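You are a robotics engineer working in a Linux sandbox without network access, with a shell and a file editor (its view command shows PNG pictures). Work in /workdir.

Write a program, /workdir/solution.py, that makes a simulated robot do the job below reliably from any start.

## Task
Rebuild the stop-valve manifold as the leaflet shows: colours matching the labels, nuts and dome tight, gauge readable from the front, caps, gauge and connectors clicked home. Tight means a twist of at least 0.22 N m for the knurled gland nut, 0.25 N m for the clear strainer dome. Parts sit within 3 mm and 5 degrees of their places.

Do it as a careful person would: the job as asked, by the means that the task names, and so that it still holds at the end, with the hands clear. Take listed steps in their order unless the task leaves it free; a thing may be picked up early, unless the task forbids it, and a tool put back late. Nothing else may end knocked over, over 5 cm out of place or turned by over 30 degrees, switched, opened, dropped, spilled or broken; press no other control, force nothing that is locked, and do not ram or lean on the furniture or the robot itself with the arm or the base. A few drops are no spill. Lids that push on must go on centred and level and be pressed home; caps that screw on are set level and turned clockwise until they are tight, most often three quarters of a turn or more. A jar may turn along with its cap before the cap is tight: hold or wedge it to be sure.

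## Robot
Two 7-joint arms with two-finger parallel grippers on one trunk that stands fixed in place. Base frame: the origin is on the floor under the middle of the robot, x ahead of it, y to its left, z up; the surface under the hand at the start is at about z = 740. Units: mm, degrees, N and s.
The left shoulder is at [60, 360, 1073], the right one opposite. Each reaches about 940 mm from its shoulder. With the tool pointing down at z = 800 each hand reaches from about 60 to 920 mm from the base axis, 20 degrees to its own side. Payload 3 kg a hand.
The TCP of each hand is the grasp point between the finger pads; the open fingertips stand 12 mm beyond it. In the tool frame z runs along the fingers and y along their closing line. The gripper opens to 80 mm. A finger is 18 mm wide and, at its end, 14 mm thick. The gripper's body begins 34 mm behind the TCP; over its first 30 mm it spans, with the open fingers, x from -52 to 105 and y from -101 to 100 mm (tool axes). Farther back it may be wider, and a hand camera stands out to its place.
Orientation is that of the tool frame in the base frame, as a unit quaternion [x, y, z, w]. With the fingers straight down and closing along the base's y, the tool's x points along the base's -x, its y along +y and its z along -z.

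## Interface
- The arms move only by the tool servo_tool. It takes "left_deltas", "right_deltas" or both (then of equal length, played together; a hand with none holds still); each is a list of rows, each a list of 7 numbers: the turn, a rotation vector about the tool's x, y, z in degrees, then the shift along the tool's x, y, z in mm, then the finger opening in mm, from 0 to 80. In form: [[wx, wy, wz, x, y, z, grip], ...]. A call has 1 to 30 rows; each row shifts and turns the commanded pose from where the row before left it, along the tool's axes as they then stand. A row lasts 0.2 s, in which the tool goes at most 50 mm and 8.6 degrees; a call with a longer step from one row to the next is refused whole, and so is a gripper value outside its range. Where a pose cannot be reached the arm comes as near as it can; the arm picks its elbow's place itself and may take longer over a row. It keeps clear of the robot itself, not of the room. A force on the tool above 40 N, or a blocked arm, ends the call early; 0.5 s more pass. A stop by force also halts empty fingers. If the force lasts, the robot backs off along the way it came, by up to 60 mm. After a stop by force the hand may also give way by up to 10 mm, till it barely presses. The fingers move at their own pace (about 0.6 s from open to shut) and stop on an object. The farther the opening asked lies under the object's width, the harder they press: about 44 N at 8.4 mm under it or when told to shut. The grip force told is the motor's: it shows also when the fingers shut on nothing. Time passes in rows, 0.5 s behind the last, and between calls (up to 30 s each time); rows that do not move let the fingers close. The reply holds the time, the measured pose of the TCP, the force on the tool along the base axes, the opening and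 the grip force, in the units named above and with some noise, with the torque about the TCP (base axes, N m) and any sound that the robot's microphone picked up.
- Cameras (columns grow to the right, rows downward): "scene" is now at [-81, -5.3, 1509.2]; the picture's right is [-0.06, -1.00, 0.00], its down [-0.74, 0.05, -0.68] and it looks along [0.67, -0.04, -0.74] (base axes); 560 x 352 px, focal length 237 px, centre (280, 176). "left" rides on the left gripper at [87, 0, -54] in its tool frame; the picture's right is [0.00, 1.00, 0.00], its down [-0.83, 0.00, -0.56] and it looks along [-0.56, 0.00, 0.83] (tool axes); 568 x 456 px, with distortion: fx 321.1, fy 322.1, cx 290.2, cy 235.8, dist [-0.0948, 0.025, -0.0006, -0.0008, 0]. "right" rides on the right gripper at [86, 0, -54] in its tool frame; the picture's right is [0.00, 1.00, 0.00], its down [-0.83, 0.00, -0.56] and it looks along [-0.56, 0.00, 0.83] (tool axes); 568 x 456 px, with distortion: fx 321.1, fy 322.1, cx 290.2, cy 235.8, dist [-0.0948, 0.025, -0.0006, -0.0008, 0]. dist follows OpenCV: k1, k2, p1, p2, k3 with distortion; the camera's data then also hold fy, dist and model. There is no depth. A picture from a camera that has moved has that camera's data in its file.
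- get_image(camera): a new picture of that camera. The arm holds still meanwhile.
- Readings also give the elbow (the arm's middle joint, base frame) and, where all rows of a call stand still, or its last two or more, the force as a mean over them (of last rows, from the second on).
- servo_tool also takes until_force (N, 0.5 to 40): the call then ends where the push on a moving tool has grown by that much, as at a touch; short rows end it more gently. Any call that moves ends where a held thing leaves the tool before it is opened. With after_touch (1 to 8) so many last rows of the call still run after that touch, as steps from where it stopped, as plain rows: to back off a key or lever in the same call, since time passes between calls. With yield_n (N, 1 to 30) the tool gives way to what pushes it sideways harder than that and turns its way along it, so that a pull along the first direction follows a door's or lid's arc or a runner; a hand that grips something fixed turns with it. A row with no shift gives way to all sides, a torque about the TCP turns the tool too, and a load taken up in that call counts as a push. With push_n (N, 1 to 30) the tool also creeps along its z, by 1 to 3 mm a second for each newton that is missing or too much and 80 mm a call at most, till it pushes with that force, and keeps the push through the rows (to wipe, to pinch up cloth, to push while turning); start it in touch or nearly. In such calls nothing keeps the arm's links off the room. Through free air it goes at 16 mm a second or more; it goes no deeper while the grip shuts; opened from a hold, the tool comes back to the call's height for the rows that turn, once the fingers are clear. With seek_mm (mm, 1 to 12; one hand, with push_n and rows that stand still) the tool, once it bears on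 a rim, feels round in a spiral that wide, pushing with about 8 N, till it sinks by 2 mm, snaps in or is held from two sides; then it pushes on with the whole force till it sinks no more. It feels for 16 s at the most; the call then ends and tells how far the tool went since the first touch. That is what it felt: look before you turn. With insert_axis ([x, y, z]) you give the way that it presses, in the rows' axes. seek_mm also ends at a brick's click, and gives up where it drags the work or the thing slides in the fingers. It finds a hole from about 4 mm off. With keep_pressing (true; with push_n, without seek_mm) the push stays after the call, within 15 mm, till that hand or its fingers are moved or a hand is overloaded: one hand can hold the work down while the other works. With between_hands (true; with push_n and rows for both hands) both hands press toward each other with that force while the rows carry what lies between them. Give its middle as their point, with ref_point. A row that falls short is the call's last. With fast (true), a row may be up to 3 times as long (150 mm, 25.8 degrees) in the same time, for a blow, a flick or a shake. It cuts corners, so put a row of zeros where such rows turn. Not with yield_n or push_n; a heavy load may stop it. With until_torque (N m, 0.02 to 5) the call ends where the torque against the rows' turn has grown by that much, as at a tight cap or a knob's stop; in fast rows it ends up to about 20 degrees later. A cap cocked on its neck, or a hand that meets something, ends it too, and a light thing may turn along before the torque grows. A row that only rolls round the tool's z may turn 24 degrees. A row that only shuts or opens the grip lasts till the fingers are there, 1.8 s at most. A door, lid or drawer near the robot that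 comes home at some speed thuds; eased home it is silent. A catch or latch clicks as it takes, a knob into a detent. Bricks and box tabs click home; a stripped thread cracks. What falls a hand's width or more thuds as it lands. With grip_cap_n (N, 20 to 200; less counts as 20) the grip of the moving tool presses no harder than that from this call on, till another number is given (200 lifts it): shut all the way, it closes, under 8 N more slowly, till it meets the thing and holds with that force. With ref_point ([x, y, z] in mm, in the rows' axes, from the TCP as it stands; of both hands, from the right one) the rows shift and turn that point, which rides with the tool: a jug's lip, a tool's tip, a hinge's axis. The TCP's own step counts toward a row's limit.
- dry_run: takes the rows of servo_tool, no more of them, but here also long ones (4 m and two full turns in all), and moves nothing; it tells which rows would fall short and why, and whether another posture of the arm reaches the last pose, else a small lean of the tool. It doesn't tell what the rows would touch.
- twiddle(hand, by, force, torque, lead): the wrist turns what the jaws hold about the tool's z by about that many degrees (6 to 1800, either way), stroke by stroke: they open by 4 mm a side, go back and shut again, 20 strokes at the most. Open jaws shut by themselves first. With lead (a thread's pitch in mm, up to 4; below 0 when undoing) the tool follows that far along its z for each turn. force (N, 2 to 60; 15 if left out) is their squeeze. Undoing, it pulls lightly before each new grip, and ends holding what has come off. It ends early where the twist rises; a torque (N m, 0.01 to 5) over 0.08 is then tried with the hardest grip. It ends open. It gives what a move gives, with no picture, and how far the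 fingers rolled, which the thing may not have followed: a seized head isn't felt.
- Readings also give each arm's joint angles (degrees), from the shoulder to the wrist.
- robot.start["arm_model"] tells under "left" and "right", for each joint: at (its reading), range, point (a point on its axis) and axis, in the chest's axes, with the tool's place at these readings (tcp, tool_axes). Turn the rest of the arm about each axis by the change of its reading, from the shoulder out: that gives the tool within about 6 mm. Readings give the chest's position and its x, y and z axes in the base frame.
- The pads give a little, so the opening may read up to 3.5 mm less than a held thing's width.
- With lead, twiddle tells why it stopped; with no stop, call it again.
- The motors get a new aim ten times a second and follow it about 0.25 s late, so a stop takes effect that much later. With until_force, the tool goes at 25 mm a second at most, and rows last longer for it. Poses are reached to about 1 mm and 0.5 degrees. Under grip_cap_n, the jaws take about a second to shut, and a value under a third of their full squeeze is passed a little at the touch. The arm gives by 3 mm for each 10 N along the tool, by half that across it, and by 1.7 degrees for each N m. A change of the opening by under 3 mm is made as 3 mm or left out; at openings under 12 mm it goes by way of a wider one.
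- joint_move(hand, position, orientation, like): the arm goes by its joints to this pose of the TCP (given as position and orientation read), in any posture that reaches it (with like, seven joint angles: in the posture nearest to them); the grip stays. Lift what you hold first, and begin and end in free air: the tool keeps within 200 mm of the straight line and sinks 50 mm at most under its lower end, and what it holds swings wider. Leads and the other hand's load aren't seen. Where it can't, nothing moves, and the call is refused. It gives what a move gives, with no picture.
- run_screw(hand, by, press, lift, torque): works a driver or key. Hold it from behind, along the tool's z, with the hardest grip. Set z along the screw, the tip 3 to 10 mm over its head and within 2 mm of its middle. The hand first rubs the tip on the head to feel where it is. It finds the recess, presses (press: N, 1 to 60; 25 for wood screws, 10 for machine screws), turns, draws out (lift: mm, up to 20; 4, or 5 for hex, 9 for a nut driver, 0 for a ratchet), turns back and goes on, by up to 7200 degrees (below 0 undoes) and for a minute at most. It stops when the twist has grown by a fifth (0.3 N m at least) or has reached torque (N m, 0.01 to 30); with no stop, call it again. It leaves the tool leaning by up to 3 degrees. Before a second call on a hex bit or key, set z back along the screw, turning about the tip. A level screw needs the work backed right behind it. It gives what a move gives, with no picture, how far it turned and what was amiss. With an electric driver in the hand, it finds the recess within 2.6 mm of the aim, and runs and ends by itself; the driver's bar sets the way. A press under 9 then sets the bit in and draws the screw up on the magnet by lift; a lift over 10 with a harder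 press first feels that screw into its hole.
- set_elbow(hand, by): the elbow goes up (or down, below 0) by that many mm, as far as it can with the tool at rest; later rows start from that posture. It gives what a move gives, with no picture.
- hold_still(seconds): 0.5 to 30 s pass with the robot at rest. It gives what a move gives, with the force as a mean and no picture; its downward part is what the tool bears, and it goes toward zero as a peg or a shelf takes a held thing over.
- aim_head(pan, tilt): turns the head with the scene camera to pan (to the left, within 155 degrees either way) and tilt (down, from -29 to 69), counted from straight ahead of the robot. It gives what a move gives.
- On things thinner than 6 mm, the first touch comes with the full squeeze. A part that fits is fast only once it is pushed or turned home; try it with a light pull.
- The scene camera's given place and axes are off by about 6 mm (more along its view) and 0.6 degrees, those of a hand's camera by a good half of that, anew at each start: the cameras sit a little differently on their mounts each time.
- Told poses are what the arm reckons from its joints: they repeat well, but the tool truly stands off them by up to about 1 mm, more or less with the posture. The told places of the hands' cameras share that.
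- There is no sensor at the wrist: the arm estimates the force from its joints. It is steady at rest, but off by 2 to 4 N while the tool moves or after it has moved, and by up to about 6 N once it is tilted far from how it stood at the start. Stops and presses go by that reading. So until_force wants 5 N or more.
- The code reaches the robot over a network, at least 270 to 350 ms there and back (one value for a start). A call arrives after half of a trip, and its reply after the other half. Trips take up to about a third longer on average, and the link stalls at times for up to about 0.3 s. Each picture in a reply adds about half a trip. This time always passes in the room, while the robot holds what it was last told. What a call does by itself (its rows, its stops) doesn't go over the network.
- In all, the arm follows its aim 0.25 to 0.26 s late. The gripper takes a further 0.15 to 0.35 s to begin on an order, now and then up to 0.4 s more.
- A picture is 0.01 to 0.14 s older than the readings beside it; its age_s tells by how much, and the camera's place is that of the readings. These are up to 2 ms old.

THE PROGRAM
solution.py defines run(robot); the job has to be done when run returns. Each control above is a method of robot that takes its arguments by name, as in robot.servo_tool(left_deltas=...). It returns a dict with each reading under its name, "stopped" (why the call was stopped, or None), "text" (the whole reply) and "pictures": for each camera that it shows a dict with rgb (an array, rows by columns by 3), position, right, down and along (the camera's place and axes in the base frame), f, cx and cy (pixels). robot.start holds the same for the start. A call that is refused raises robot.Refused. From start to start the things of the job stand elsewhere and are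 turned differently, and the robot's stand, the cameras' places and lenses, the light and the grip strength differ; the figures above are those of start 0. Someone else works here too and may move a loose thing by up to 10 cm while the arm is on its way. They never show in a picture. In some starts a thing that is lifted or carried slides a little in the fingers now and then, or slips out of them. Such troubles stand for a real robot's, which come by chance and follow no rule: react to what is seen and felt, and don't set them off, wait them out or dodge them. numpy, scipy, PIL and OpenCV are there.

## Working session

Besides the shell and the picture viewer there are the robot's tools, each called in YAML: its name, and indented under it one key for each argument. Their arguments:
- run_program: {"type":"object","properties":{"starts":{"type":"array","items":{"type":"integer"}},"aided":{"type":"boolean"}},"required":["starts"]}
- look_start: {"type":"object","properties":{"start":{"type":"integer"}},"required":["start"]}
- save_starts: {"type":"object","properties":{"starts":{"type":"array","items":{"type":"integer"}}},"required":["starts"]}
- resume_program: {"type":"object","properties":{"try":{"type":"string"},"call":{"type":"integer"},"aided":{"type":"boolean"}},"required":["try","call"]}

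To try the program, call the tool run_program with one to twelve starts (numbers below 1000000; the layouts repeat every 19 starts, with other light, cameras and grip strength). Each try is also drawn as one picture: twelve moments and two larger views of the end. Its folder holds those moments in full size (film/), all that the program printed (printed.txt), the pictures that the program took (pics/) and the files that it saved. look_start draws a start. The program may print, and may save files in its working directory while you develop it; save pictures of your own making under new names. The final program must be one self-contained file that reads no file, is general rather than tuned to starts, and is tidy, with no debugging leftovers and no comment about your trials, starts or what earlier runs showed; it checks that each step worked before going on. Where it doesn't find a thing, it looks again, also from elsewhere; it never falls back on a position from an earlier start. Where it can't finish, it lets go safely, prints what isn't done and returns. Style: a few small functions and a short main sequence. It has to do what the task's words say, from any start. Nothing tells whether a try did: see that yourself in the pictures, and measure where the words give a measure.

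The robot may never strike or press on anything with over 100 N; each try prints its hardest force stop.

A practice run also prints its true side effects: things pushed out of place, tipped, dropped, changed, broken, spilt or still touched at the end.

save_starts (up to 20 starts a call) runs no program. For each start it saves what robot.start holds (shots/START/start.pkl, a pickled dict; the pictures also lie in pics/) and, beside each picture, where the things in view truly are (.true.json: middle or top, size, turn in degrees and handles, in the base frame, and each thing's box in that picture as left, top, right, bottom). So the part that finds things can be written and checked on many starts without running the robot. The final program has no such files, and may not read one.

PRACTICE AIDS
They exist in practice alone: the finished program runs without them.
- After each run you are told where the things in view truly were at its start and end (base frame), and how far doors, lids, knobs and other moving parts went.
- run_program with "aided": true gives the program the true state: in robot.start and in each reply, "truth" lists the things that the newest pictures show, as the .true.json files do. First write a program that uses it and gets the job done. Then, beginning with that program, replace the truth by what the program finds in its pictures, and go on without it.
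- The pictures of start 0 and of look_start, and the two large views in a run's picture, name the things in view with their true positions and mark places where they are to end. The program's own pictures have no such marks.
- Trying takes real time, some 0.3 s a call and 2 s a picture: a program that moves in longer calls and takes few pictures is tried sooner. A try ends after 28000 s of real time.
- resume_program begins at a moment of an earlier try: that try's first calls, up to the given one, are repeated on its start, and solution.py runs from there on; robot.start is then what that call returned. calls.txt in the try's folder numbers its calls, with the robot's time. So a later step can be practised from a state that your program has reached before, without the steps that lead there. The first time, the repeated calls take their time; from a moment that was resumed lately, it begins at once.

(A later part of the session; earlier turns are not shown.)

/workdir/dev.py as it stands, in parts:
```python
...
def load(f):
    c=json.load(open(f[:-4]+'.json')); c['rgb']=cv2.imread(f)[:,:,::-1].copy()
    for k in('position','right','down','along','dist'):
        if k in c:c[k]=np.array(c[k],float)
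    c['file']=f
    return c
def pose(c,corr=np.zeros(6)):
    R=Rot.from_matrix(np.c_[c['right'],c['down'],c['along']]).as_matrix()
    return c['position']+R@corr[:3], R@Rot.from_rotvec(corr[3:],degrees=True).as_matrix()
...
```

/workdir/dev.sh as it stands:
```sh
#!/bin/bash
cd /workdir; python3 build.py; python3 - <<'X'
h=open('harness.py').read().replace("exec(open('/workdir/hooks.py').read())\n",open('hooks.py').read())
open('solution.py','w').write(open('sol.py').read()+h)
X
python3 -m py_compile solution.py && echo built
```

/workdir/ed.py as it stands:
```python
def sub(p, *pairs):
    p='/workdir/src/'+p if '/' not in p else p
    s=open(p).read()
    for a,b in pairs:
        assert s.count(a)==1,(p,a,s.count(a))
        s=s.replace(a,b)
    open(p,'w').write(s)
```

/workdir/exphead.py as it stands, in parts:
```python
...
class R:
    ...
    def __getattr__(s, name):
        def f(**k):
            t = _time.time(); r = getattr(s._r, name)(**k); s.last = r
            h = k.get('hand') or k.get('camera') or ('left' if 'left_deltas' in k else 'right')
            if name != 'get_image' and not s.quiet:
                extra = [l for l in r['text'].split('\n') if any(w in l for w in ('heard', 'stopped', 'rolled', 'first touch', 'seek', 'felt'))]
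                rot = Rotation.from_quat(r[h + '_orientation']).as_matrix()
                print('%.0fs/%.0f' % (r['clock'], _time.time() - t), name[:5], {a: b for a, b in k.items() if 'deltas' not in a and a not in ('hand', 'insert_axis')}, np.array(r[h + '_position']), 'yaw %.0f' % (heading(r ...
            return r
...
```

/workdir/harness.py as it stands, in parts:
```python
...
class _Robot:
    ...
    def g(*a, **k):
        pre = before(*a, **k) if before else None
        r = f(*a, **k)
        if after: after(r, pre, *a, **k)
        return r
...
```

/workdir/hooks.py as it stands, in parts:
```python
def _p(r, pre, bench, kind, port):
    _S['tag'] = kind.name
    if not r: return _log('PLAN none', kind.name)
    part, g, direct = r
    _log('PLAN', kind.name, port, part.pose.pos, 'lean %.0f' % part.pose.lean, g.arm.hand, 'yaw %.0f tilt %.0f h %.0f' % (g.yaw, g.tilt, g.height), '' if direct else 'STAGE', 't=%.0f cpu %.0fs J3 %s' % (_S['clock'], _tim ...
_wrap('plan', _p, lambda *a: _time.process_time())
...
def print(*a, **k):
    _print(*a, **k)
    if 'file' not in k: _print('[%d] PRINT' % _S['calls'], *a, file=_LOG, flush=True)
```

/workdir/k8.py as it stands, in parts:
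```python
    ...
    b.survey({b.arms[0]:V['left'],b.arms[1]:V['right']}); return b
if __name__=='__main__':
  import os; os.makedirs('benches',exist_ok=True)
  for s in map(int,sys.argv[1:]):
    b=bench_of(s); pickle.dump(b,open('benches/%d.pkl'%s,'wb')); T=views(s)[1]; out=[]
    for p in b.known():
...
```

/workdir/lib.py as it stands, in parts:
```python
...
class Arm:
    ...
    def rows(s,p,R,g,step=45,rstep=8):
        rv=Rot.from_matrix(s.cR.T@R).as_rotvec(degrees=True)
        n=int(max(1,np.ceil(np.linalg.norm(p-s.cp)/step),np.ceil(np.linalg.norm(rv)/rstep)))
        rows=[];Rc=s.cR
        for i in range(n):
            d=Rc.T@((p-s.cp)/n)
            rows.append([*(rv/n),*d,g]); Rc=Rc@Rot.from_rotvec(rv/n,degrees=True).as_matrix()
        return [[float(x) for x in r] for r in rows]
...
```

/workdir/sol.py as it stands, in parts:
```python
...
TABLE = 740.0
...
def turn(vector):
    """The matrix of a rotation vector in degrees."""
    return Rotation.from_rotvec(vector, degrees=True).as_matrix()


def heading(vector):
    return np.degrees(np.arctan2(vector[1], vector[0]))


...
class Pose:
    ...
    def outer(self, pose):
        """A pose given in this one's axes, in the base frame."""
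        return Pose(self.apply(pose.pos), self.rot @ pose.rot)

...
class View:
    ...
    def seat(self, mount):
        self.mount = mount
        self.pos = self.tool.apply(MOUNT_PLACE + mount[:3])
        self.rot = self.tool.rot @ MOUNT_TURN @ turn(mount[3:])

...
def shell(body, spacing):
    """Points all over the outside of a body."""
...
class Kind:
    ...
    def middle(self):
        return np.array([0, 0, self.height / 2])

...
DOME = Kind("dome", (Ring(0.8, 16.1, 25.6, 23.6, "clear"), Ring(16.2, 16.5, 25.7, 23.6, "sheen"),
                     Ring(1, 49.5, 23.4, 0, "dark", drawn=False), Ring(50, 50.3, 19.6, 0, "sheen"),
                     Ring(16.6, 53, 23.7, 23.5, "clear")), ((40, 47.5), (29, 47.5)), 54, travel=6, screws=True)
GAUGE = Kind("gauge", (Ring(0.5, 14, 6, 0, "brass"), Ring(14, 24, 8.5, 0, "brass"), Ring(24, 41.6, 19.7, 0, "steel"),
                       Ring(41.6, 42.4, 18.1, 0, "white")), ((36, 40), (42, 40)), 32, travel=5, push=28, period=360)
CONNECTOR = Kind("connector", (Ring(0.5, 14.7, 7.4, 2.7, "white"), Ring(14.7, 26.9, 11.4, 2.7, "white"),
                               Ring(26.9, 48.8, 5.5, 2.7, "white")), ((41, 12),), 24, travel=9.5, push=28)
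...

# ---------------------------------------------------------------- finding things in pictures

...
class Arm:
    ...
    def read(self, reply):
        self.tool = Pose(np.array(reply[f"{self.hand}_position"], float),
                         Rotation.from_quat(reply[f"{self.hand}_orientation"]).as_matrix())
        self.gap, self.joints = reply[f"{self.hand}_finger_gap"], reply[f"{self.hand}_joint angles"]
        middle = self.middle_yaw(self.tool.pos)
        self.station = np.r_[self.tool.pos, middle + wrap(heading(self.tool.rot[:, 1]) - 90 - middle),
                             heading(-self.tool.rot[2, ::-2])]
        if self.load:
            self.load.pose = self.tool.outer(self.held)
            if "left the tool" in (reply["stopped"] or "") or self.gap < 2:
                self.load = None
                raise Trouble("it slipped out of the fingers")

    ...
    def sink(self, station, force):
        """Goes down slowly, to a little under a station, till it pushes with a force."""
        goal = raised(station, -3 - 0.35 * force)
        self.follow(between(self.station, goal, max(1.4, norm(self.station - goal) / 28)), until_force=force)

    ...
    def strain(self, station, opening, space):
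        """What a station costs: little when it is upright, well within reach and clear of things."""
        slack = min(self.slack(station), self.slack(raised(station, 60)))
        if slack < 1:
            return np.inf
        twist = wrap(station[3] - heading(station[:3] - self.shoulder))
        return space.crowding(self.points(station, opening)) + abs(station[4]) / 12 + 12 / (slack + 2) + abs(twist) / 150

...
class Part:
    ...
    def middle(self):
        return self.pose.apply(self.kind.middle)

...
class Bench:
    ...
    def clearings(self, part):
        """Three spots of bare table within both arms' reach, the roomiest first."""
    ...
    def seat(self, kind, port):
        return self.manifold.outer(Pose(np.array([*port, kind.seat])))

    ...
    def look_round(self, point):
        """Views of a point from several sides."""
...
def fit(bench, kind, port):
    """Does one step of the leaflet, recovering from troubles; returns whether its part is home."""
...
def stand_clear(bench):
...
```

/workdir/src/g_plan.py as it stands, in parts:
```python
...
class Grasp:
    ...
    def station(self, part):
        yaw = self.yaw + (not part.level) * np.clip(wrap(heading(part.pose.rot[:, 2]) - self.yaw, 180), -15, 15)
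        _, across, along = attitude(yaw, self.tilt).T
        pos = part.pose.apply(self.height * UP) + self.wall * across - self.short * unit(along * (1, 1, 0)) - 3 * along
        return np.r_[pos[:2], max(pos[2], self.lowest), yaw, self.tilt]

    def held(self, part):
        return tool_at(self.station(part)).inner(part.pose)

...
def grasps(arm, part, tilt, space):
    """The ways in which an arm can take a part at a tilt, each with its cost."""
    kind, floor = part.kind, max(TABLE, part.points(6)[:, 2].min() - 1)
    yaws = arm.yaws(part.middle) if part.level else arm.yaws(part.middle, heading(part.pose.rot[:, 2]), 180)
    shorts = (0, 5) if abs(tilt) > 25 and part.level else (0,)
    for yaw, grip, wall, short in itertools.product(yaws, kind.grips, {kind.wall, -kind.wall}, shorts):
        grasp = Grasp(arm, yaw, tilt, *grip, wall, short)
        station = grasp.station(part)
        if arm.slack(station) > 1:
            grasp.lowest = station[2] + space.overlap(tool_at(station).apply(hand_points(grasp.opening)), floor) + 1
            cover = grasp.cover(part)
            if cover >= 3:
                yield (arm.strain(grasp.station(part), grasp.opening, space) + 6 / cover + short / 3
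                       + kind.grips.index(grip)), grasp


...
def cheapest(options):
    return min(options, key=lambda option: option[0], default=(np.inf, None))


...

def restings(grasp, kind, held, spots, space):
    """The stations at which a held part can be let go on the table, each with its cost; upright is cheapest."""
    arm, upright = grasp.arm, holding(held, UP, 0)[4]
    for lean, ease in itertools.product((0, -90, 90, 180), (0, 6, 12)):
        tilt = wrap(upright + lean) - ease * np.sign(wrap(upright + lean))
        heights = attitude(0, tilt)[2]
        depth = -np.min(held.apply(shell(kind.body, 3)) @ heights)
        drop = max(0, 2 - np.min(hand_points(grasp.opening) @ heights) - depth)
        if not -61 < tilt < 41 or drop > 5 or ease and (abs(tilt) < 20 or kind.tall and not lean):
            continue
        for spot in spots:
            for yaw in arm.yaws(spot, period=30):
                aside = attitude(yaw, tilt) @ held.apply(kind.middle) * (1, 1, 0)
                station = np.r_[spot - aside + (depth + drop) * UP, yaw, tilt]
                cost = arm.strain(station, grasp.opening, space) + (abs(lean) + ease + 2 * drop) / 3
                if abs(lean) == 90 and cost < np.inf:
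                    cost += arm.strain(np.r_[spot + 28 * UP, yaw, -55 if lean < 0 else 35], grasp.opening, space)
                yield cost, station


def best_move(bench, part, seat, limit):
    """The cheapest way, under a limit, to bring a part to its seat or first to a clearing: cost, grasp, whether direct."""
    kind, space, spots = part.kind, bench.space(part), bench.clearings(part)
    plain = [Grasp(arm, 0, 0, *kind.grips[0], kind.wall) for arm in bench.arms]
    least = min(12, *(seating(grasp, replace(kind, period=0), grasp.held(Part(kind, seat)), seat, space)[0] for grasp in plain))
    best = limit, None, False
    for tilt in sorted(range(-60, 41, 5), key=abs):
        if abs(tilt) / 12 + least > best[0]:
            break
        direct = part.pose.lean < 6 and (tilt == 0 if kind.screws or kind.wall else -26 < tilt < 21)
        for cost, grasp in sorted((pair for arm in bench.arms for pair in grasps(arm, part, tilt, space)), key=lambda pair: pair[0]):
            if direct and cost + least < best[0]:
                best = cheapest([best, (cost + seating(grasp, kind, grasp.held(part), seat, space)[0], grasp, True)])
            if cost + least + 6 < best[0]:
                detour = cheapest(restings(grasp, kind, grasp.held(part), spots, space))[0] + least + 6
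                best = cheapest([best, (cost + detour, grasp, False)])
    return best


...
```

```bash
cd /workdir && export OMP_NUM_THREADS=1 OPENBLAS_NUM_THREADS=1; cat > mock.py <<'X'
"""Kinematic mock: catches python errors and checks paths against the program's own map."""
import sys,pickle,types,time
import sol
from sol import *
np.set_printoptions(precision=1,suppress=True,linewidth=200)
class Mock:
    class Refused(Exception): pass
    def __init__(s,b):
        s.b=b; s.tool={a.hand:a.tool for a in b.arms}; s.gap={a.hand:80. for a in b.arms}; s.rows=0; s.calls=0; s.turned=0; s.worst={}
    def reply(s,stopped=None,text=''):
        r=dict(stopped=stopped,text=text); s.calls+=1
        for h,t in s.tool.items():
            r[h+'_position']=t.pos; r[h+'_orientation']=Rotation.from_matrix(t.rot).as_quat(); r[h+'_finger_gap']=s.gap[h]; r[h+'_joint angles']=[0]*7
        return r
    def servo_tool(s,**k):
        h='left' if 'left_deltas' in k else 'right'; rows=k[h+'_deltas']; arm=s.b.arms[h=='right']
        assert 1<=len(rows)<=30
        f=sys._getframe(); names=[]
        while f: names.append(f.f_code.co_name); f=f.f_back
        for r in rows:
            r=np.array(r); assert norm(r[3:6])<=50 and (norm(r[:3])<=8.6 or norm(r[:2])==0 and abs(r[2])<=24),r; assert 0<=r[6]<=80
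            s.tool[h]=s.tool[h].outer(Pose(r[3:6],turn(r[:3]))); s.rows+=1
            if 'sink' in names and s.tool[h].pos[2]<=s.floor(k['until_force']):
                return s.reply('touch','heard: snap' if k['until_force']>15 else '')
        s.gap[h]=rows[-1][6] or (0 if 'press' in names else s.width-1.1)
        return s.reply()
    def get_image(s,camera):
        r=s.reply(); r['pictures']={camera:dict(rgb=np.zeros((4,4,3)),f=321,fy=322,cx=290,cy=235,dist=[0]*5)}; return r
def go(s,drops=None):
    b=pickle.load(open('benches/%d.pkl'%s,'rb')); m=Mock(b); t=time.time()
    for a in b.arms: a.robot=m
    Part.observed=lambda self,*a,**k:(self,0.5); sol.rate=lambda *a:[0.5]; sol.in_hand=lambda k,h,v:h
    Bench.sight=lambda *a:True; Bench.seen_on=lambda b,k,p,v:b.seat(k,p)
    def search(b,part,port):
        b.look_round(part.middle); lean=min((0,90,180),key=lambda l:abs(l-part.pose.lean)); rot=turn([0,0,heading(part.pose.rot[:,2])])@turn([0,lean,0])
        if part.kind.reversible and lean==180: rot=np.eye(3)
        part.pose=Pose(np.r_[part.middle[:2],TABLE-np.min(shell(part.kind.body,3)@rot[2])]-rot@part.kind.middle*(1,1,0),rot); part.lost=False; part.searches+=1
    Bench.search=search
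    P,S,PL=ORIG
    def pick(b,part,g): m.width=g.width; P(b,part,g)
    def sink(arm,st,f): m.floor=lambda f:st[2]+(arm.load.kind.travel if arm.load and f<7 else 0); S(arm,st,f)
    def plan(b,kind,port):
        t=time.time(); r=PL(b,kind,port)
        if drops and r: print('  ',kind.name,r[0].middle,'lean %.0f'%r[0].pose.lean,r[1].arm.hand,'yaw %.0f tilt %.0f'%(r[1].yaw,r[1].tilt),r[1].height,r[1].short,'direct' if r[2] else 'stage','%.0fs'%(time.time()-t))
        return r
    sol.pick=pick; Arm.sink=sink; sol.plan=plan
    if drops: drops(b)
    for kind,port in b.steps:
        if not fit(b,kind,port): print('NOT DONE',kind.name)
    stand_clear(b); print(s,'calls',m.calls,'rows',m.rows,'cpu %.0f'%(time.time()-t),flush=True)
ORIG=sol.pick,Arm.sink,sol.plan
def topple(seed):
    rng=np.random.default_rng(seed)
    def f(b):
        for p in b.loose:
            if p.kind in (GAUGE,CONNECTOR):
                xy=b.clearings(p)[0][:2]
            else: xy=p.middle[:2]
            if xy[0]>780 or rng.random()<0.4: continue
            lean=90 if p.kind.tall and (p.kind!=DOME or rng.random()<.5) else rng.choice([90,180]) if not p.kind.reversible else 0
            if p.kind==GAUGE: lean=rng.choice([58,90,180])
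            rot=turn([0,0,rng.uniform(0,360)])@turn([0,lean,0])
            p.pose=Pose(np.r_[xy,TABLE-np.min(shell(p.kind.body,3)@rot[2])]-rot@p.kind.middle*(1,1,0),rot)
    return f
if __name__=='__main__':
    for s in sys.argv[1:]: go(int(s.rstrip('t')),topple(int(s[:-1])) if s.endswith('t') else None)
X
python3 mock.py 13 & python3 mock.py 7t; wait
```

```text
13 calls 567 rows 2677 cpu 14
   red cartridge [802.2  31.  767.4] lean 0 left yaw -15 tilt 5 46 0 direct 0s
   blue cartridge [425.  293.2 749.8] lean 90 left yaw -37 tilt 25 33 0 stage 0s
   blue cartridge [410.  130.  749.8] lean 90 left yaw -120 tilt -50 46 0 stage 4s
   blue cartridge [390.   50.  766.8] lean 0 right yaw 45 tilt 0 33 0 direct 1s
   green cartridge [358.6 154.9 749.8] lean 90 left yaw -99 tilt 0 33 0 stage 2s
   green cartridge [390.   50.  749.8] lean 90 right yaw 120 tilt -50 33 0 stage 3s
   green cartridge [390.   50.  766.8] lean 0 right yaw 45 tilt 0 33 0 direct 1s
   gland nut [482.9 170.2 746.8] lean 0 right yaw 30 tilt 0 13 0 direct 1s
   gland nut [549.8 299.8 758.5] lean 90 left yaw -12 tilt 5 13 0 stage 5s
   gland nut [490.  130.  758.5] lean 90 left yaw -90 tilt 35 13 0 stage 6s
   gland nut [390.  130.  746.6] lean 0 right yaw 45 tilt 0 13 0 direct 5s
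   gland nut [729.6 271.8 747.4] lean 180 left yaw -120 tilt -5 13 0 stage 4s
   gland nut [470.  -50.  747.4] lean 180 right yaw 135 tilt 25 13 0 stage 25s
   gland nut [390.   50.  758.5] lean 90 right yaw 120 tilt 35 13 0 stage 2s
   gland nut [390.   50.  746.6] lean 0 right yaw 45 tilt 0 13 0 direct 0s
   handwheel [453.9  78.8 744.4] lean 0 right yaw 45 tilt 0 11 0 direct 1s
   handwheel [ 674.1 -230.1  745.2] lean 0 right yaw 45 tilt 0 11 0 direct 1s
   handwheel [ 582.9 -192.8  745.4] lean 0 left yaw -90 tilt 0 11 0 direct 0s
   red cap [506.6  10.8 749.3] lean 90 right yaw 199 tilt -45 12 0 stage 2s
   red cap [430.  110.  745.9] lean 0 right yaw 60 tilt 0 12 0 direct 0s
   blue cap [521.8 -75.1 746.4] lean 180 right yaw 150 tilt -50 12 0 stage 12s
   blue cap [450.   30.  749.3] lean 90 right yaw 120 tilt -55 12 0 stage 2s
   blue cap [430.  110.  745.9] lean 0 right yaw 60 tilt 0 12 0 direct 0s
green cap: none is seen where a hand can take it
green cap: none is seen where a hand can take it
green cap: none is seen where a hand can take it
green cap: none is seen where a hand can take it
NOT DONE green cap
   sealing ring [ 799.2 -191.   744.6] lean 0 right yaw -0 tilt 0 12.5 0 direct 1s
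   strainer [397.1 210.7 766.8] lean 0 left yaw -30 tilt 0 45 0 direct 0s
   dome [797.3 289.5 764.6] lean 0 left yaw -0 tilt 0 40 0 direct 0s
   gauge [ 410.  -110.   761.2] lean 180 left yaw -135 tilt 35 36 0 stage 105s
   gauge [410.  110.  759.7] lean 90 left yaw -60 tilt 35 36 0 stage 4s
   gauge [410.  110.  761.2] lean 0 right yaw 210 tilt 0 36 0 direct 1s
   connector [738.5   3.1 771.4] lean 0 right yaw 165 tilt 0 41 0 direct 1s
   connector [ 490.  -130.   751.4] lean 90 left yaw -133 tilt -50 41 0 stage 6s
   connector [410.  110.  764.4] lean 0 right yaw 60 tilt 0 41 0 direct 4s
   connector [390.  -10.  751.4] lean 90 right yaw 168 tilt -50 41 0 stage 4s
   connector [390.  -90.  764.4] lean 0 right yaw 45 tilt 0 41 0 direct 0s
7 calls 1000 rows 5268 cpu 212
```

```bash
cd /workdir && export OMP_NUM_THREADS=1 OPENBLAS_NUM_THREADS=1; python3 - <<'X'
from ed import sub
sub('g_plan.py',('def restings(grasp, kind, held, spots, space):','def restings(grasp, kind, held, spots, space, limit=np.inf):'),
('''        if not -61 < tilt < 41 or drop > 5 or ease and (abs(tilt) < 20 or kind.tall and not lean):
            continue
''','''        toll = (abs(lean) + ease + 2 * drop) / 3
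        if not -61 < tilt < 41 or drop > 5 or toll + 1 > limit or ease and (abs(tilt) < 20 or kind.tall and not lean):
            continue
'''),
("space) + (abs(lean) + ease + 2 * drop) / 3","space) + toll"),
('''            if cost + least + 6 < best[0]:
                detour = cheapest(restings(grasp, kind, grasp.held(part), spots, space))[0] + least + 6
                best = cheapest([best, (cost + detour, grasp, False)])
''','''            cost += least + 6
            detour, _ = cheapest(restings(grasp, kind, grasp.held(part), spots, space, best[0] - cost))
            best = cheapest([best, (cost + detour, grasp, False)])
'''))
X
./dev.sh; python3 mock.py 3 & python3 mock.py 7t | grep -v "direct [01]s"; wait
```

```text
built
3 calls 565 rows 2658 cpu 16
   blue cartridge [425.  293.2 749.8] lean 90 left yaw -37 tilt 25 33 0 stage 0s
   blue cartridge [410.  130.  749.8] lean 90 left yaw -120 tilt -50 46 0 stage 2s
   green cartridge [358.6 154.9 749.8] lean 90 left yaw -99 tilt 0 33 0 stage 1s
   green cartridge [390.   50.  749.8] lean 90 right yaw 120 tilt -50 33 0 stage 1s
   gland nut [549.8 299.8 758.5] lean 90 left yaw -12 tilt 5 13 0 stage 1s
   gland nut [490.  130.  758.5] lean 90 left yaw -90 tilt 35 13 0 stage 1s
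   gland nut [729.6 271.8 747.4] lean 180 left yaw -120 tilt -5 13 0 stage 1s
   gland nut [470.  -50.  747.4] lean 180 right yaw 135 tilt 25 13 0 stage 6s
   gland nut [390.   50.  758.5] lean 90 right yaw 120 tilt 35 13 0 stage 1s
   red cap [506.6  10.8 749.3] lean 90 right yaw 199 tilt -45 12 0 stage 1s
   blue cap [521.8 -75.1 746.4] lean 180 right yaw 150 tilt -50 12 0 stage 2s
   blue cap [450.   30.  749.3] lean 90 right yaw 120 tilt -55 12 0 stage 1s
green cap: none is seen where a hand can take it
green cap: none is seen where a hand can take it
green cap: none is seen where a hand can take it
green cap: none is seen where a hand can take it
NOT DONE green cap
   gauge [ 410.  -110.   761.2] lean 180 left yaw -135 tilt 35 36 0 stage 31s
   gauge [410.  110.  759.7] lean 90 left yaw -60 tilt 35 36 0 stage 1s
   connector [ 490.  -130.   751.4] lean 90 left yaw -133 tilt -50 41 0 stage 2s
   connector [410.  110.  764.4] lean 0 right yaw 60 tilt 0 41 0 direct 2s
   connector [390.  -10.  751.4] lean 90 right yaw 168 tilt -50 41 0 stage 2s
7 calls 1000 rows 5268 cpu 76/workdir/sol.py:1049: RuntimeWarning: invalid value encountered in scalar subtract
  detour, _ = cheapest(restings(grasp, kind, grasp.held(part), spots, space, best[0] - cost))
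```

```bash
cd /workdir && python3 - <<'X'
from ed import sub
sub('g_plan.py',('''            if cover >= 3:
                yield (arm.strain(grasp.station(part), grasp.opening, space) + 6 / cover + short / 3
                       + kind.grips.index(grip)), grasp
''','''            strain = arm.strain(grasp.station(part), grasp.opening, space) if cover >= 3 else np.inf
            if strain < np.inf:
                yield strain + 6 / cover + short / 3 + kind.grips.index(grip), grasp
'''))
X
./dev.sh
```

```text
built
```

run_program:
  starts: [13,7,3,11]
  aided: true

```text
start 13: the program ran to its end; ended at 1237 s after 592 calls; force stops 0; side effects: none; picture: runs/024_start13/film.png
truly, at the start (base frame, mm): red valve cartridge middle [463.0, 113.0, 767.0], turned -179.0 degrees; black handwheel middle [515.0, -305.0, 746.0], turned -134.0 degrees; blue valve cartridge middle [628.0, 165.0, 767.0], turned 2.0 degrees; black handwheel middle [431.0, -72.0, 746.0], turned -86.0 degrees; green valve cartridge middle [799.0, -79.0, 767.0], turned -166.0 degrees; black handwheel middle [406.0, -149.0, 746.0], turned -29.0 degrees; orange sealing ring middle [721.0, -336.0, 744.0], turned 43.0 degrees; gauze strainer middle [642.0, 223.0, 768.0], turned 172.0 degrees; knurled gland nut middle [471.0, 162.0, 747.0], turned -96.0 degrees; red index cap middle [528.0, -182.0, 747.0], turned -91.0 degrees; white hose connector middle [748.0, -52.0, 771.0], turned -90.0 degrees; knurled gland nut middle [581.0, 167.0, 747.0], turned -95.0 degrees; blue index cap middle [493.0, -69.0, 747.0], turned -83.0 degrees; white hose connector middle [748.0, -102.0, 771.0], turned -90.0 degrees; knurled gland nut middle [681.0, 165.0, 747.0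], turned -118.0 degrees; green index cap middle [484.0, -127.0, 747.0], turned -83.0 degrees
truly, at the end (base frame, mm): black handwheel middle [650.0, -193.0, 826.0], turned 180.0 degrees; black handwheel middle [649.0, -128.0, 826.0], turned -90.0 degrees; black handwheel middle [650.0, -62.0, 826.0], turned 1.0 degrees; orange sealing ring middle [650.0, 69.0, 790.0], turned 23.0 degrees; gauze strainer middle [649.0, 69.0, 814.0], turned -164.0 degrees; knurled gland nut middle [650.0, -62.0, 803.0], turned -131.0 degrees; red index cap middle [649.0, -62.0, 839.0], turned -121.0 degrees; white hose connector middle [592.0, -62.0, 789.0], turned -120.0 degrees; knurled gland nut middle [650.0, -128.0, 803.0], turned -178.0 degrees; blue index cap middle [650.0, -128.0, 839.0], turned -82.0 degrees; white hose connector middle [592.0, -128.0, 789.0], turned 120.0 degrees; knurled gland nut middle [650.0, -194.0, 803.0], turned -113.0 degrees; green index cap middle [650.0, -194.0, 839.0], turned -98.0 degrees; white hose connector middle [593.0, -193.0, 789.0], turned -90.0 degrees; clear strainer dome middle [650.0, 68.0, 821.0], turned -144.0 degrees; pressure gauge middle [650.0, 1.0, 793.0], turned -90.0 degrees
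calls 592 clock 1236.7 real 815

start 7: the program ran to its end; ended at 1610 s after 752 calls; force stops 0; side effects: none; picture: runs/024_start7/film.png
truly, at the start (base frame, mm): red valve cartridge middle [802.0, 32.0, 767.0], turned -143.0 degrees; black handwheel middle [583.0, -192.0, 746.0], turned 0.0 degrees; blue valve cartridge middle [425.0, 294.0, 767.0], turned -147.0 degrees; black handwheel middle [454.0, 79.0, 746.0], turned 97.0 degrees; green valve cartridge middle [359.0, 155.0, 767.0], turned 46.0 degrees; black handwheel middle [674.0, -230.0, 746.0], turned -82.0 degrees; orange sealing ring middle [799.0, -190.0, 744.0], turned 1.0 degrees; gauze strainer middle [397.0, 211.0, 768.0], turned -140.0 degrees; knurled gland nut middle [483.0, 171.0, 747.0], turned -99.0 degrees; red index cap middle [507.0, 11.0, 747.0], turned -69.0 degrees; white hose connector middle [737.0, 54.0, 771.0], turned -88.0 degrees; knurled gland nut middle [549.0, 300.0, 747.0], turned 18.0 degrees; blue index cap middle [522.0, -75.0, 747.0], turned 54.0 degrees; white hose connector middle [739.0, 4.0, 771.0], turned -88.0 degrees; knurled gland nut middle [729.0, 272.0, 747.0], turned -86.0 degrees; green index cap middle [522.0, 52.0, 747.0], turned -105.0 degrees
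truly, at the end (base frame, mm): black handwheel middle [650.0, 39.0, 826.0], turned 44.0 degrees; black handwheel middle [649.0, -27.0, 826.0], turned 89.0 degrees; black handwheel middle [649.0, -92.0, 826.0], turned -90.0 degrees; orange sealing ring middle [649.0, 169.0, 790.0], turned 14.0 degrees; gauze strainer middle [649.0, 169.0, 814.0], turned -124.0 degrees; knurled gland nut middle [649.0, 39.0, 803.0], turned -114.0 degrees; white hose connector middle [591.0, 40.0, 789.0], turned -119.0 degrees; knurled gland nut middle [649.0, -27.0, 803.0], turned -89.0 degrees; blue index cap middle [649.0, -26.0, 839.0], turned 25.0 degrees; white hose connector middle [591.0, -92.0, 789.0], turned -58.0 degrees; knurled gland nut middle [648.0, -93.0, 803.0], turned -12.0 degrees; green index cap middle [648.0, -93.0, 839.0], turned -135.0 degrees; white hose connector middle [591.0, -26.0, 789.0], turned -57.0 degrees; clear strainer dome middle [649.0, 169.0, 821.0], turned -111.0 degrees; pressure gauge middle [649.0, 102.0, 793.0], turned -92.0 degrees; parsley seedling middle [505.0, 547.0, 787.0], turned -90.0 degrees
handwheel: it slipped out of the fingers
gauge: it slipped out of the fingers
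gauge: it is not where it was seen
gauge: the hand cannot bring it to its port
calls 752 clock 1610.3 real 966

start 3: the program ran to its end; ended at 2051 s after 921 calls; force stops 0; side effects: none; picture: runs/024_start3/film.png
truly, at the start (base frame, mm): red valve cartridge middle [698.0, 168.0, 767.0], turned 93.0 degrees; black handwheel middle [549.0, -253.0, 746.0], turned -175.0 degrees; blue valve cartridge middle [450.0, 173.0, 767.0], turned 6.0 degrees; black handwheel middle [616.0, -325.0, 746.0], turned -80.0 degrees; green valve cartridge middle [494.0, -76.0, 767.0], turned 48.0 degrees; black handwheel middle [688.0, -306.0, 746.0], turned -90.0 degrees; orange sealing ring middle [780.0, -341.0, 744.0], turned -76.0 degrees; gauze strainer middle [505.0, -33.0, 768.0], turned -92.0 degrees; knurled gland nut middle [571.0, 182.0, 747.0], turned -86.0 degrees; red index cap middle [560.0, -73.0, 747.0], turned -97.0 degrees; white hose connector middle [846.0, -55.0, 771.0], turned -90.0 degrees; knurled gland nut middle [512.0, 68.0, 747.0], turned -81.0 degrees; blue index cap middle [525.0, 10.0, 747.0], turned -106.0 degrees; white hose connector middle [846.0, -105.0, 771.0], turned -90.0 degrees; knurled gland nut middle [751.0, 160.0, 747.0], turned 29.0 degrees; green index cap middle [565.0, 15.0, 747.0], turned -73.0 degrees
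truly, at the end (base frame, mm): black handwheel middle [700.0, -61.0, 826.0], turned -179.0 degrees; blue valve cartridge middle [700.0, -127.0, 813.0], turned -39.0 degrees; black handwheel middle [700.0, -127.0, 826.0], turned -89.0 degrees; black handwheel middle [701.0, -193.0, 826.0], turned 1.0 degrees; orange sealing ring middle [698.0, 69.0, 790.0], turned -30.0 degrees; gauze strainer middle [697.0, 68.0, 814.0], turned -75.0 degrees; knurled gland nut middle [700.0, -128.0, 803.0], turned -170.0 degrees; red index cap middle [699.0, -61.0, 839.0], turned -66.0 degrees; white hose connector middle [846.0, -55.0, 771.0], turned -90.0 degrees; knurled gland nut middle [699.0, -62.0, 803.0], turned -134.0 degrees; blue index cap middle [700.0, -127.0, 839.0], turned -134.0 degrees; white hose connector middle [642.0, -194.0, 789.0], turned 35.0 degrees; knurled gland nut middle [700.0, -194.0, 803.0], turned -11.0 degrees; green index cap middle [700.0, -193.0, 839.0], turned -57.0 degrees; white hose connector middle [642.0, -62.0, 789.0], turned -90.0 degrees; clear strainer dome middle [698.0, 68.0, 821.0], turned -96.0 degrees
gland nut: it slipped out of the fingers
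gland nut: it is not where it was seen
dome: it is not where it was seen
gauge: it slipped out of the fingers
Not done: connector
calls 921 clock 2051.1 real 1180

start 11: the program ran to its end; ended at 1215 s after 577 calls; force stops 0; side effects: none; picture: runs/024_start11/film.png
truly, at the start (base frame, mm): red valve cartridge middle [804.0, 58.0, 767.0], turned 80.0 degrees; black handwheel middle [448.0, -165.0, 746.0], turned -49.0 degrees; blue valve cartridge middle [443.0, 121.0, 767.0], turned 128.0 degrees; black handwheel middle [446.0, -235.0, 746.0], turned 1.0 degrees; green valve cartridge middle [715.0, 155.0, 767.0], turned -37.0 degrees; black handwheel middle [607.0, -377.0, 746.0], turned -95.0 degrees; orange sealing ring middle [686.0, -348.0, 744.0], turned -83.0 degrees; gauze strainer middle [440.0, 48.0, 768.0], turned 21.0 degrees; knurled gland nut middle [543.0, 142.0, 747.0], turned -17.0 degrees; red index cap middle [513.0, -122.0, 747.0], turned -96.0 degrees; white hose connector middle [736.0, -93.0, 771.0], turned -90.0 degrees; knurled gland nut middle [602.0, 125.0, 747.0], turned -90.0 degrees; blue index cap middle [506.0, -198.0, 747.0], turned -83.0 degrees; white hose connector middle [735.0, -143.0, 771.0], turned -90.0 degrees; knurled gland nut middle [664.0, 131.0, 747.0], turned -88.0 degrees; green index cap middle [470.0, -54.0, 747.0], turned -90.0 degrees
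truly, at the end (base frame, mm): red valve cartridge middle [651.0, -113.0, 813.0], turned 50.0 degrees; black handwheel middle [650.0, -113.0, 826.0], turned -45.0 degrees; black handwheel middle [650.0, -245.0, 826.0], turned 45.0 degrees; black handwheel middle [651.0, -179.0, 826.0], turned -90.0 degrees; orange sealing ring middle [655.0, 18.0, 803.0], turned -111.0 degrees; gauze strainer middle [440.0, 48.0, 768.0], turned 21.0 degrees; knurled gland nut middle [650.0, -113.0, 803.0], turned -128.0 degrees; red index cap middle [651.0, -113.0, 839.0], turned -110.0 degrees; white hose connector middle [592.0, -113.0, 789.0], turned -121.0 degrees; knurled gland nut middle [650.0, -245.0, 803.0], turned -162.0 degrees; blue index cap middle [650.0, -179.0, 839.0], turned -84.0 degrees; white hose connector middle [592.0, -179.0, 789.0], turned 105.0 degrees; knurled gland nut middle [650.0, -179.0, 803.0], turned -134.0 degrees; green index cap middle [650.0, -245.0, 839.0], turned -120.0 degrees; white hose connector middle [592.0, -245.0, 789.0], turned 120.0 degrees; clear strainer dome middle [778.0, 139.0, 767.0], turned -88.0 degrees
sealing ring: none is seen where a hand can take it
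Not done: sealing ring
Not done: strainer
Not done: dome
calls 577 clock 1214.2 real 756
```

View /workdir/runs/024_start13/film.png

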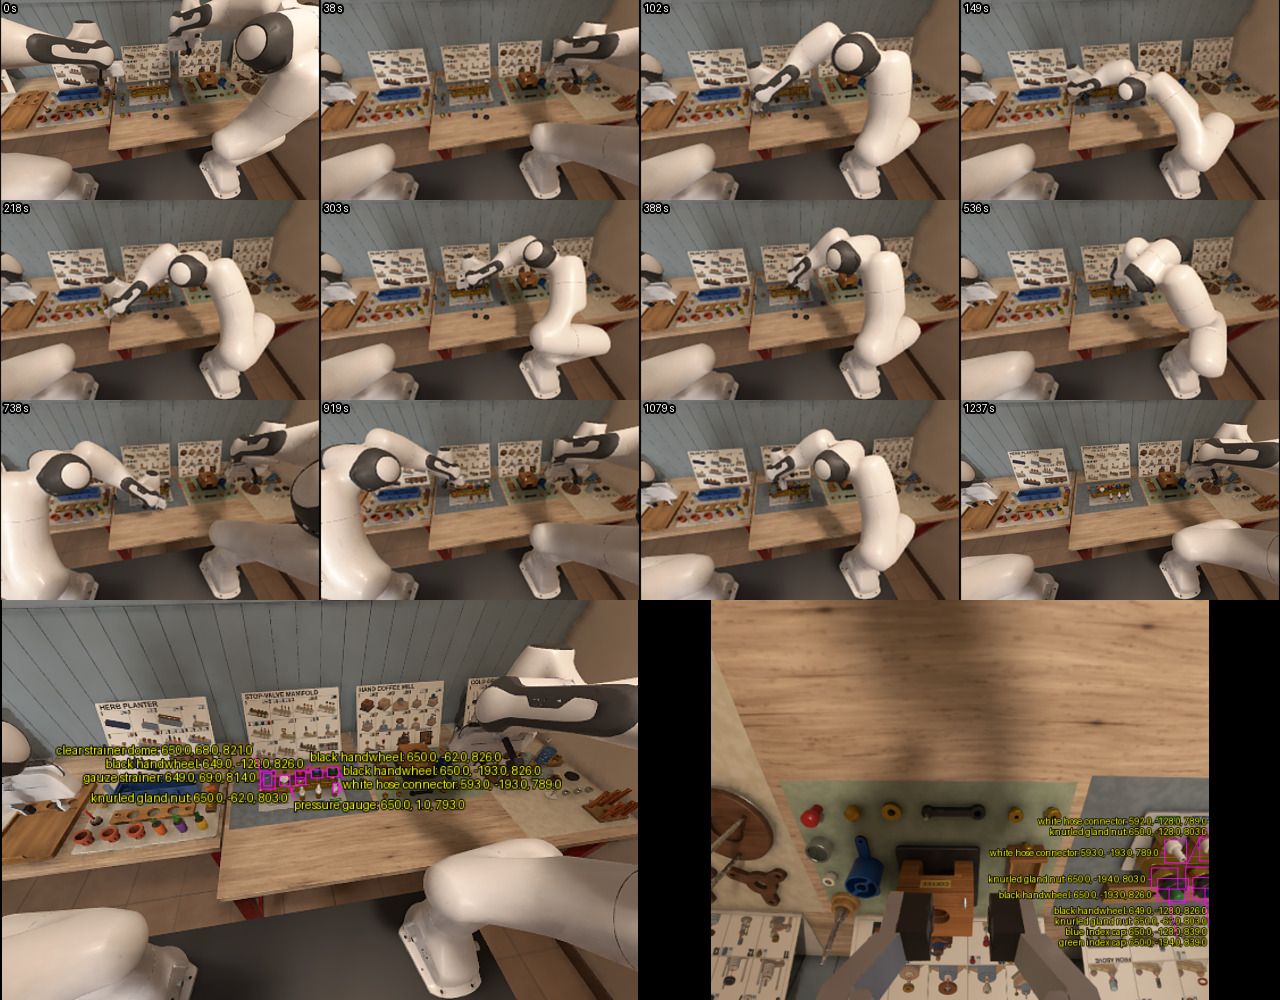

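```bash
cd /workdir; grep -v "seen #\|held\|inhand.*r 0...  *$" runs/024_start13/log.txt | cut -c1-200 | sed -n '20,75p'
```

```text
[111] PLAN gland nut (0, 0) [471.6 161.7 738.9] lean 0 right yaw 45 tilt 0 h 13  t=207 cpu 1s J3 [-9, 19]
[124]   port [650.9 -62.1 739.7] moved [-0.1 -0.1 -0. ] yaw 0.12 rate 0.39
[127]     servo_tool {'until_force': 6} [651.8 -61.4 815.1] F [1.1 0.4 0.5] gap 37.3 stopped in row 25 (right hand): TOUCH
[127]   sink 6 short 4.8 side [0.  0.2] yaw 30 tilt 0.0
[132]   stroke 239 [650.9 -62.1 811.2] 
[137]   stroke 240 [650.9 -62.1 810.9] 
[142]   stroke 240 [651.  -62.1 809.9] 
[147]   stroke 240 [650.6 -62.  810.7] 
[152]     servo_tool {'until_torque': 0.4} [650.7 -62.  810.9] F [1.  1.5 0. ] gap 37.1 stopped in row 9 (right hand): the torque grew by the amount asked; the commanded pose is now the measured one
[152]   stroke 155 [650.7 -62.  810.9] STOP
[157]     servo_tool {'until_torque': 0.4} [649.8 -61.9 812.3] F [-2.9  1.5  0.4] gap 37.4 stopped in row 2 (right hand): the torque grew by the amount asked; the commanded pose is now the measured on
[157]   stroke 3 [649.8 -61.9 812.3] STOP
[160]   port [650.2 -62.  739.7] moved [-0.7  0.   0. ] yaw -0.06 rate 0.30
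[160]   INSPECT #47 gland nut rise -1.5 rate 0.45 clicked [False, False] err [-0.8 -0.  -0.9] 
[160] PLAN gland nut (0, -66) [581.8 166.9 739.4] lean 0 right yaw 90 tilt 0 h 13  t=308 cpu 1s J3 [-9, 48]
[173]   port [ 651.  -128.3  739.7] moved [ 0.8 -0.2  0. ] yaw 0.06 rate 0.38
[176]     servo_tool {'until_force': 6} [ 651.9 -127.8  815.5] F [ 0.3 -0.9  0.4] gap 37.3 stopped in row 26 (right hand): TOUCH
[176]   sink 6 short 5.4 side [-0.3  0.2] yaw 15 tilt 0.3
[181]   stroke 240 [ 650.9 -128.3  811.5] 
[186]   stroke 240 [ 650.7 -128.   811.2] 
[191]   stroke 240 [ 650.7 -128.   810.4] 
[196]   stroke 240 [ 650.7 -128.1  811.5] 
[201]     servo_tool {'until_torque': 0.4} [ 650.5 -128.3  811.5] F [ 0.7  0.9 -0.9] gap 37.4 stopped in row 8 (right hand): the torque grew by the amount asked; the commanded pose is now the measured
[201]   stroke 142 [ 650.5 -128.3  811.5] STOP
[206]     servo_tool {'until_torque': 0.4} [ 650.6 -128.4  812.8] F [-1.6  2.3 -2.2] gap 37.3 stopped in row 2 (right hand): the torque grew by the amount asked; the commanded pose is now the measured
[206]   stroke 10 [ 650.6 -128.4  812.8] STOP
[209]   port [ 650.  -128.1  739.7] moved [-0.9  0.1  0. ] yaw -0.05 rate 0.34
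[209]   INSPECT #53 gland nut rise -1.0 rate 0.37 clicked [False, False] err [-1.  -0.1 -0.9] 
[209] PLAN gland nut (0, -132) [680.9 164.2 739.6] lean 0 left yaw -90 tilt 0 h 13 STAGE t=410 cpu 1s J3 [-9, 48]
[222]     servo_tool {'until_force': 6} [450.4  69.3 755.4] F [ 0.  -0.1 -0.9] gap 37.3 stopped in row 15 (left hand): TOUCH
[224]   SET DOWN [449.7  69.8 747.4] lean 0 lost False [450.4  69.2 810.2 -29.8  -0.2]
[224] PLAN gland nut (0, -132) [449.7  69.8 740. ] lean 0 right yaw 45 tilt 0 h 13  t=447 cpu 0s J3 [2, 35]
[239]   port [ 650.6 -194.8  740. ] moved [ 0.6 -0.7  0.3] yaw -0.08 rate 0.44
[242]     servo_tool {'until_force': 6} [ 649.9 -194.8  815.2] F [ 0.6 -0.8  0.1] gap 37.1 stopped in row 25 (right hand): TOUCH
[242]   sink 6 short 4.6 side [-0.5  0.2] yaw 15 tilt 0.2
[247]   stroke 239 [ 650.2 -194.1  811.1] 
[252]   stroke 240 [ 650.1 -194.4  812.2] 
[257]   stroke 240 [ 650.  -193.9  811.4] 
[262]   stroke 240 [ 649.9 -193.9  811.7] 
[267]     servo_tool {'until_torque': 0.4} [ 649.6 -194.8  811.8] F [ 2.1  1.9 -0.5] gap 37.3 stopped in row 9 (right hand): the torque grew by the amount asked; the commanded pose is now the measured
[267]   stroke 147 [ 649.6 -194.8  811.8] STOP
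[272]     servo_tool {'until_torque': 0.4} [ 650.1 -194.8  812.4] F [ 2.7 -1.6 -0.6] gap 36.9 stopped in row 2 (right hand): the torque grew by the amount asked; the commanded pose is now the measured
[272]   stroke 12 [ 650.1 -194.8  812.4] STOP
[275]   port [ 649.2 -194.4  740. ] moved [-1.3  0.4  0. ] yaw -0.48 rate 0.31
[275]   INSPECT #62 gland nut rise -0.5 rate 0.42 clicked [False, False] err [-0.8  0.6 -0.6] 
[277] PLAN handwheel (0, 0) [ 406.  -150.   738.9] lean 0 left yaw -60 tilt 0 h 11  t=562 cpu 1s J3 [-25, 1]
[290]   port [650.6 -62.5 740. ] moved [ 0.2 -0.1 -0. ] yaw -0.34 rate 0.33
[293]     servo_tool {'until_force': 6} [651.1 -63.1 833.7] F [0.5 0.  0.1] gap 42.6 stopped in row 21 (left hand): TOUCH
[293]   sink 6 short -0.1 side [ 0.1 -0.4] yaw -31 tilt -0.1
[296]   port [650.5 -62.4 740. ] moved [-0.1  0.2  0. ] yaw -0.37 rate 0.38
[296]   INSPECT #68 handwheel rise 0.0 rate 0.61 clicked [False, False] err [-0.5  0.6 -0.7] 
[296] PLAN handwheel (0, -66) [431.4 -72.4 738.4] lean 0 left yaw -45 tilt 0 h 11  t=602 cpu 1s J3 [4, 1]
[309]   port [ 650.3 -128.7  739.8] moved [ 0.2 -0.3 -0.2] yaw -0.38 rate 0.44
[312]     servo_tool {'until_force': 6} [ 650.1 -129.5  834.1] F [ 1.  -1.5 -0.8] gap 43.0 stopped in row 21 (left hand): TOUCH
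[312]   sink 6 short 0.5 side [-0.3 -0.6] yaw -49 tilt -0.4
[315]   port [ 650.4 -128.7  739.8] moved [ 0.2 -0.   0. ] yaw -0.35 rate 0.50
```

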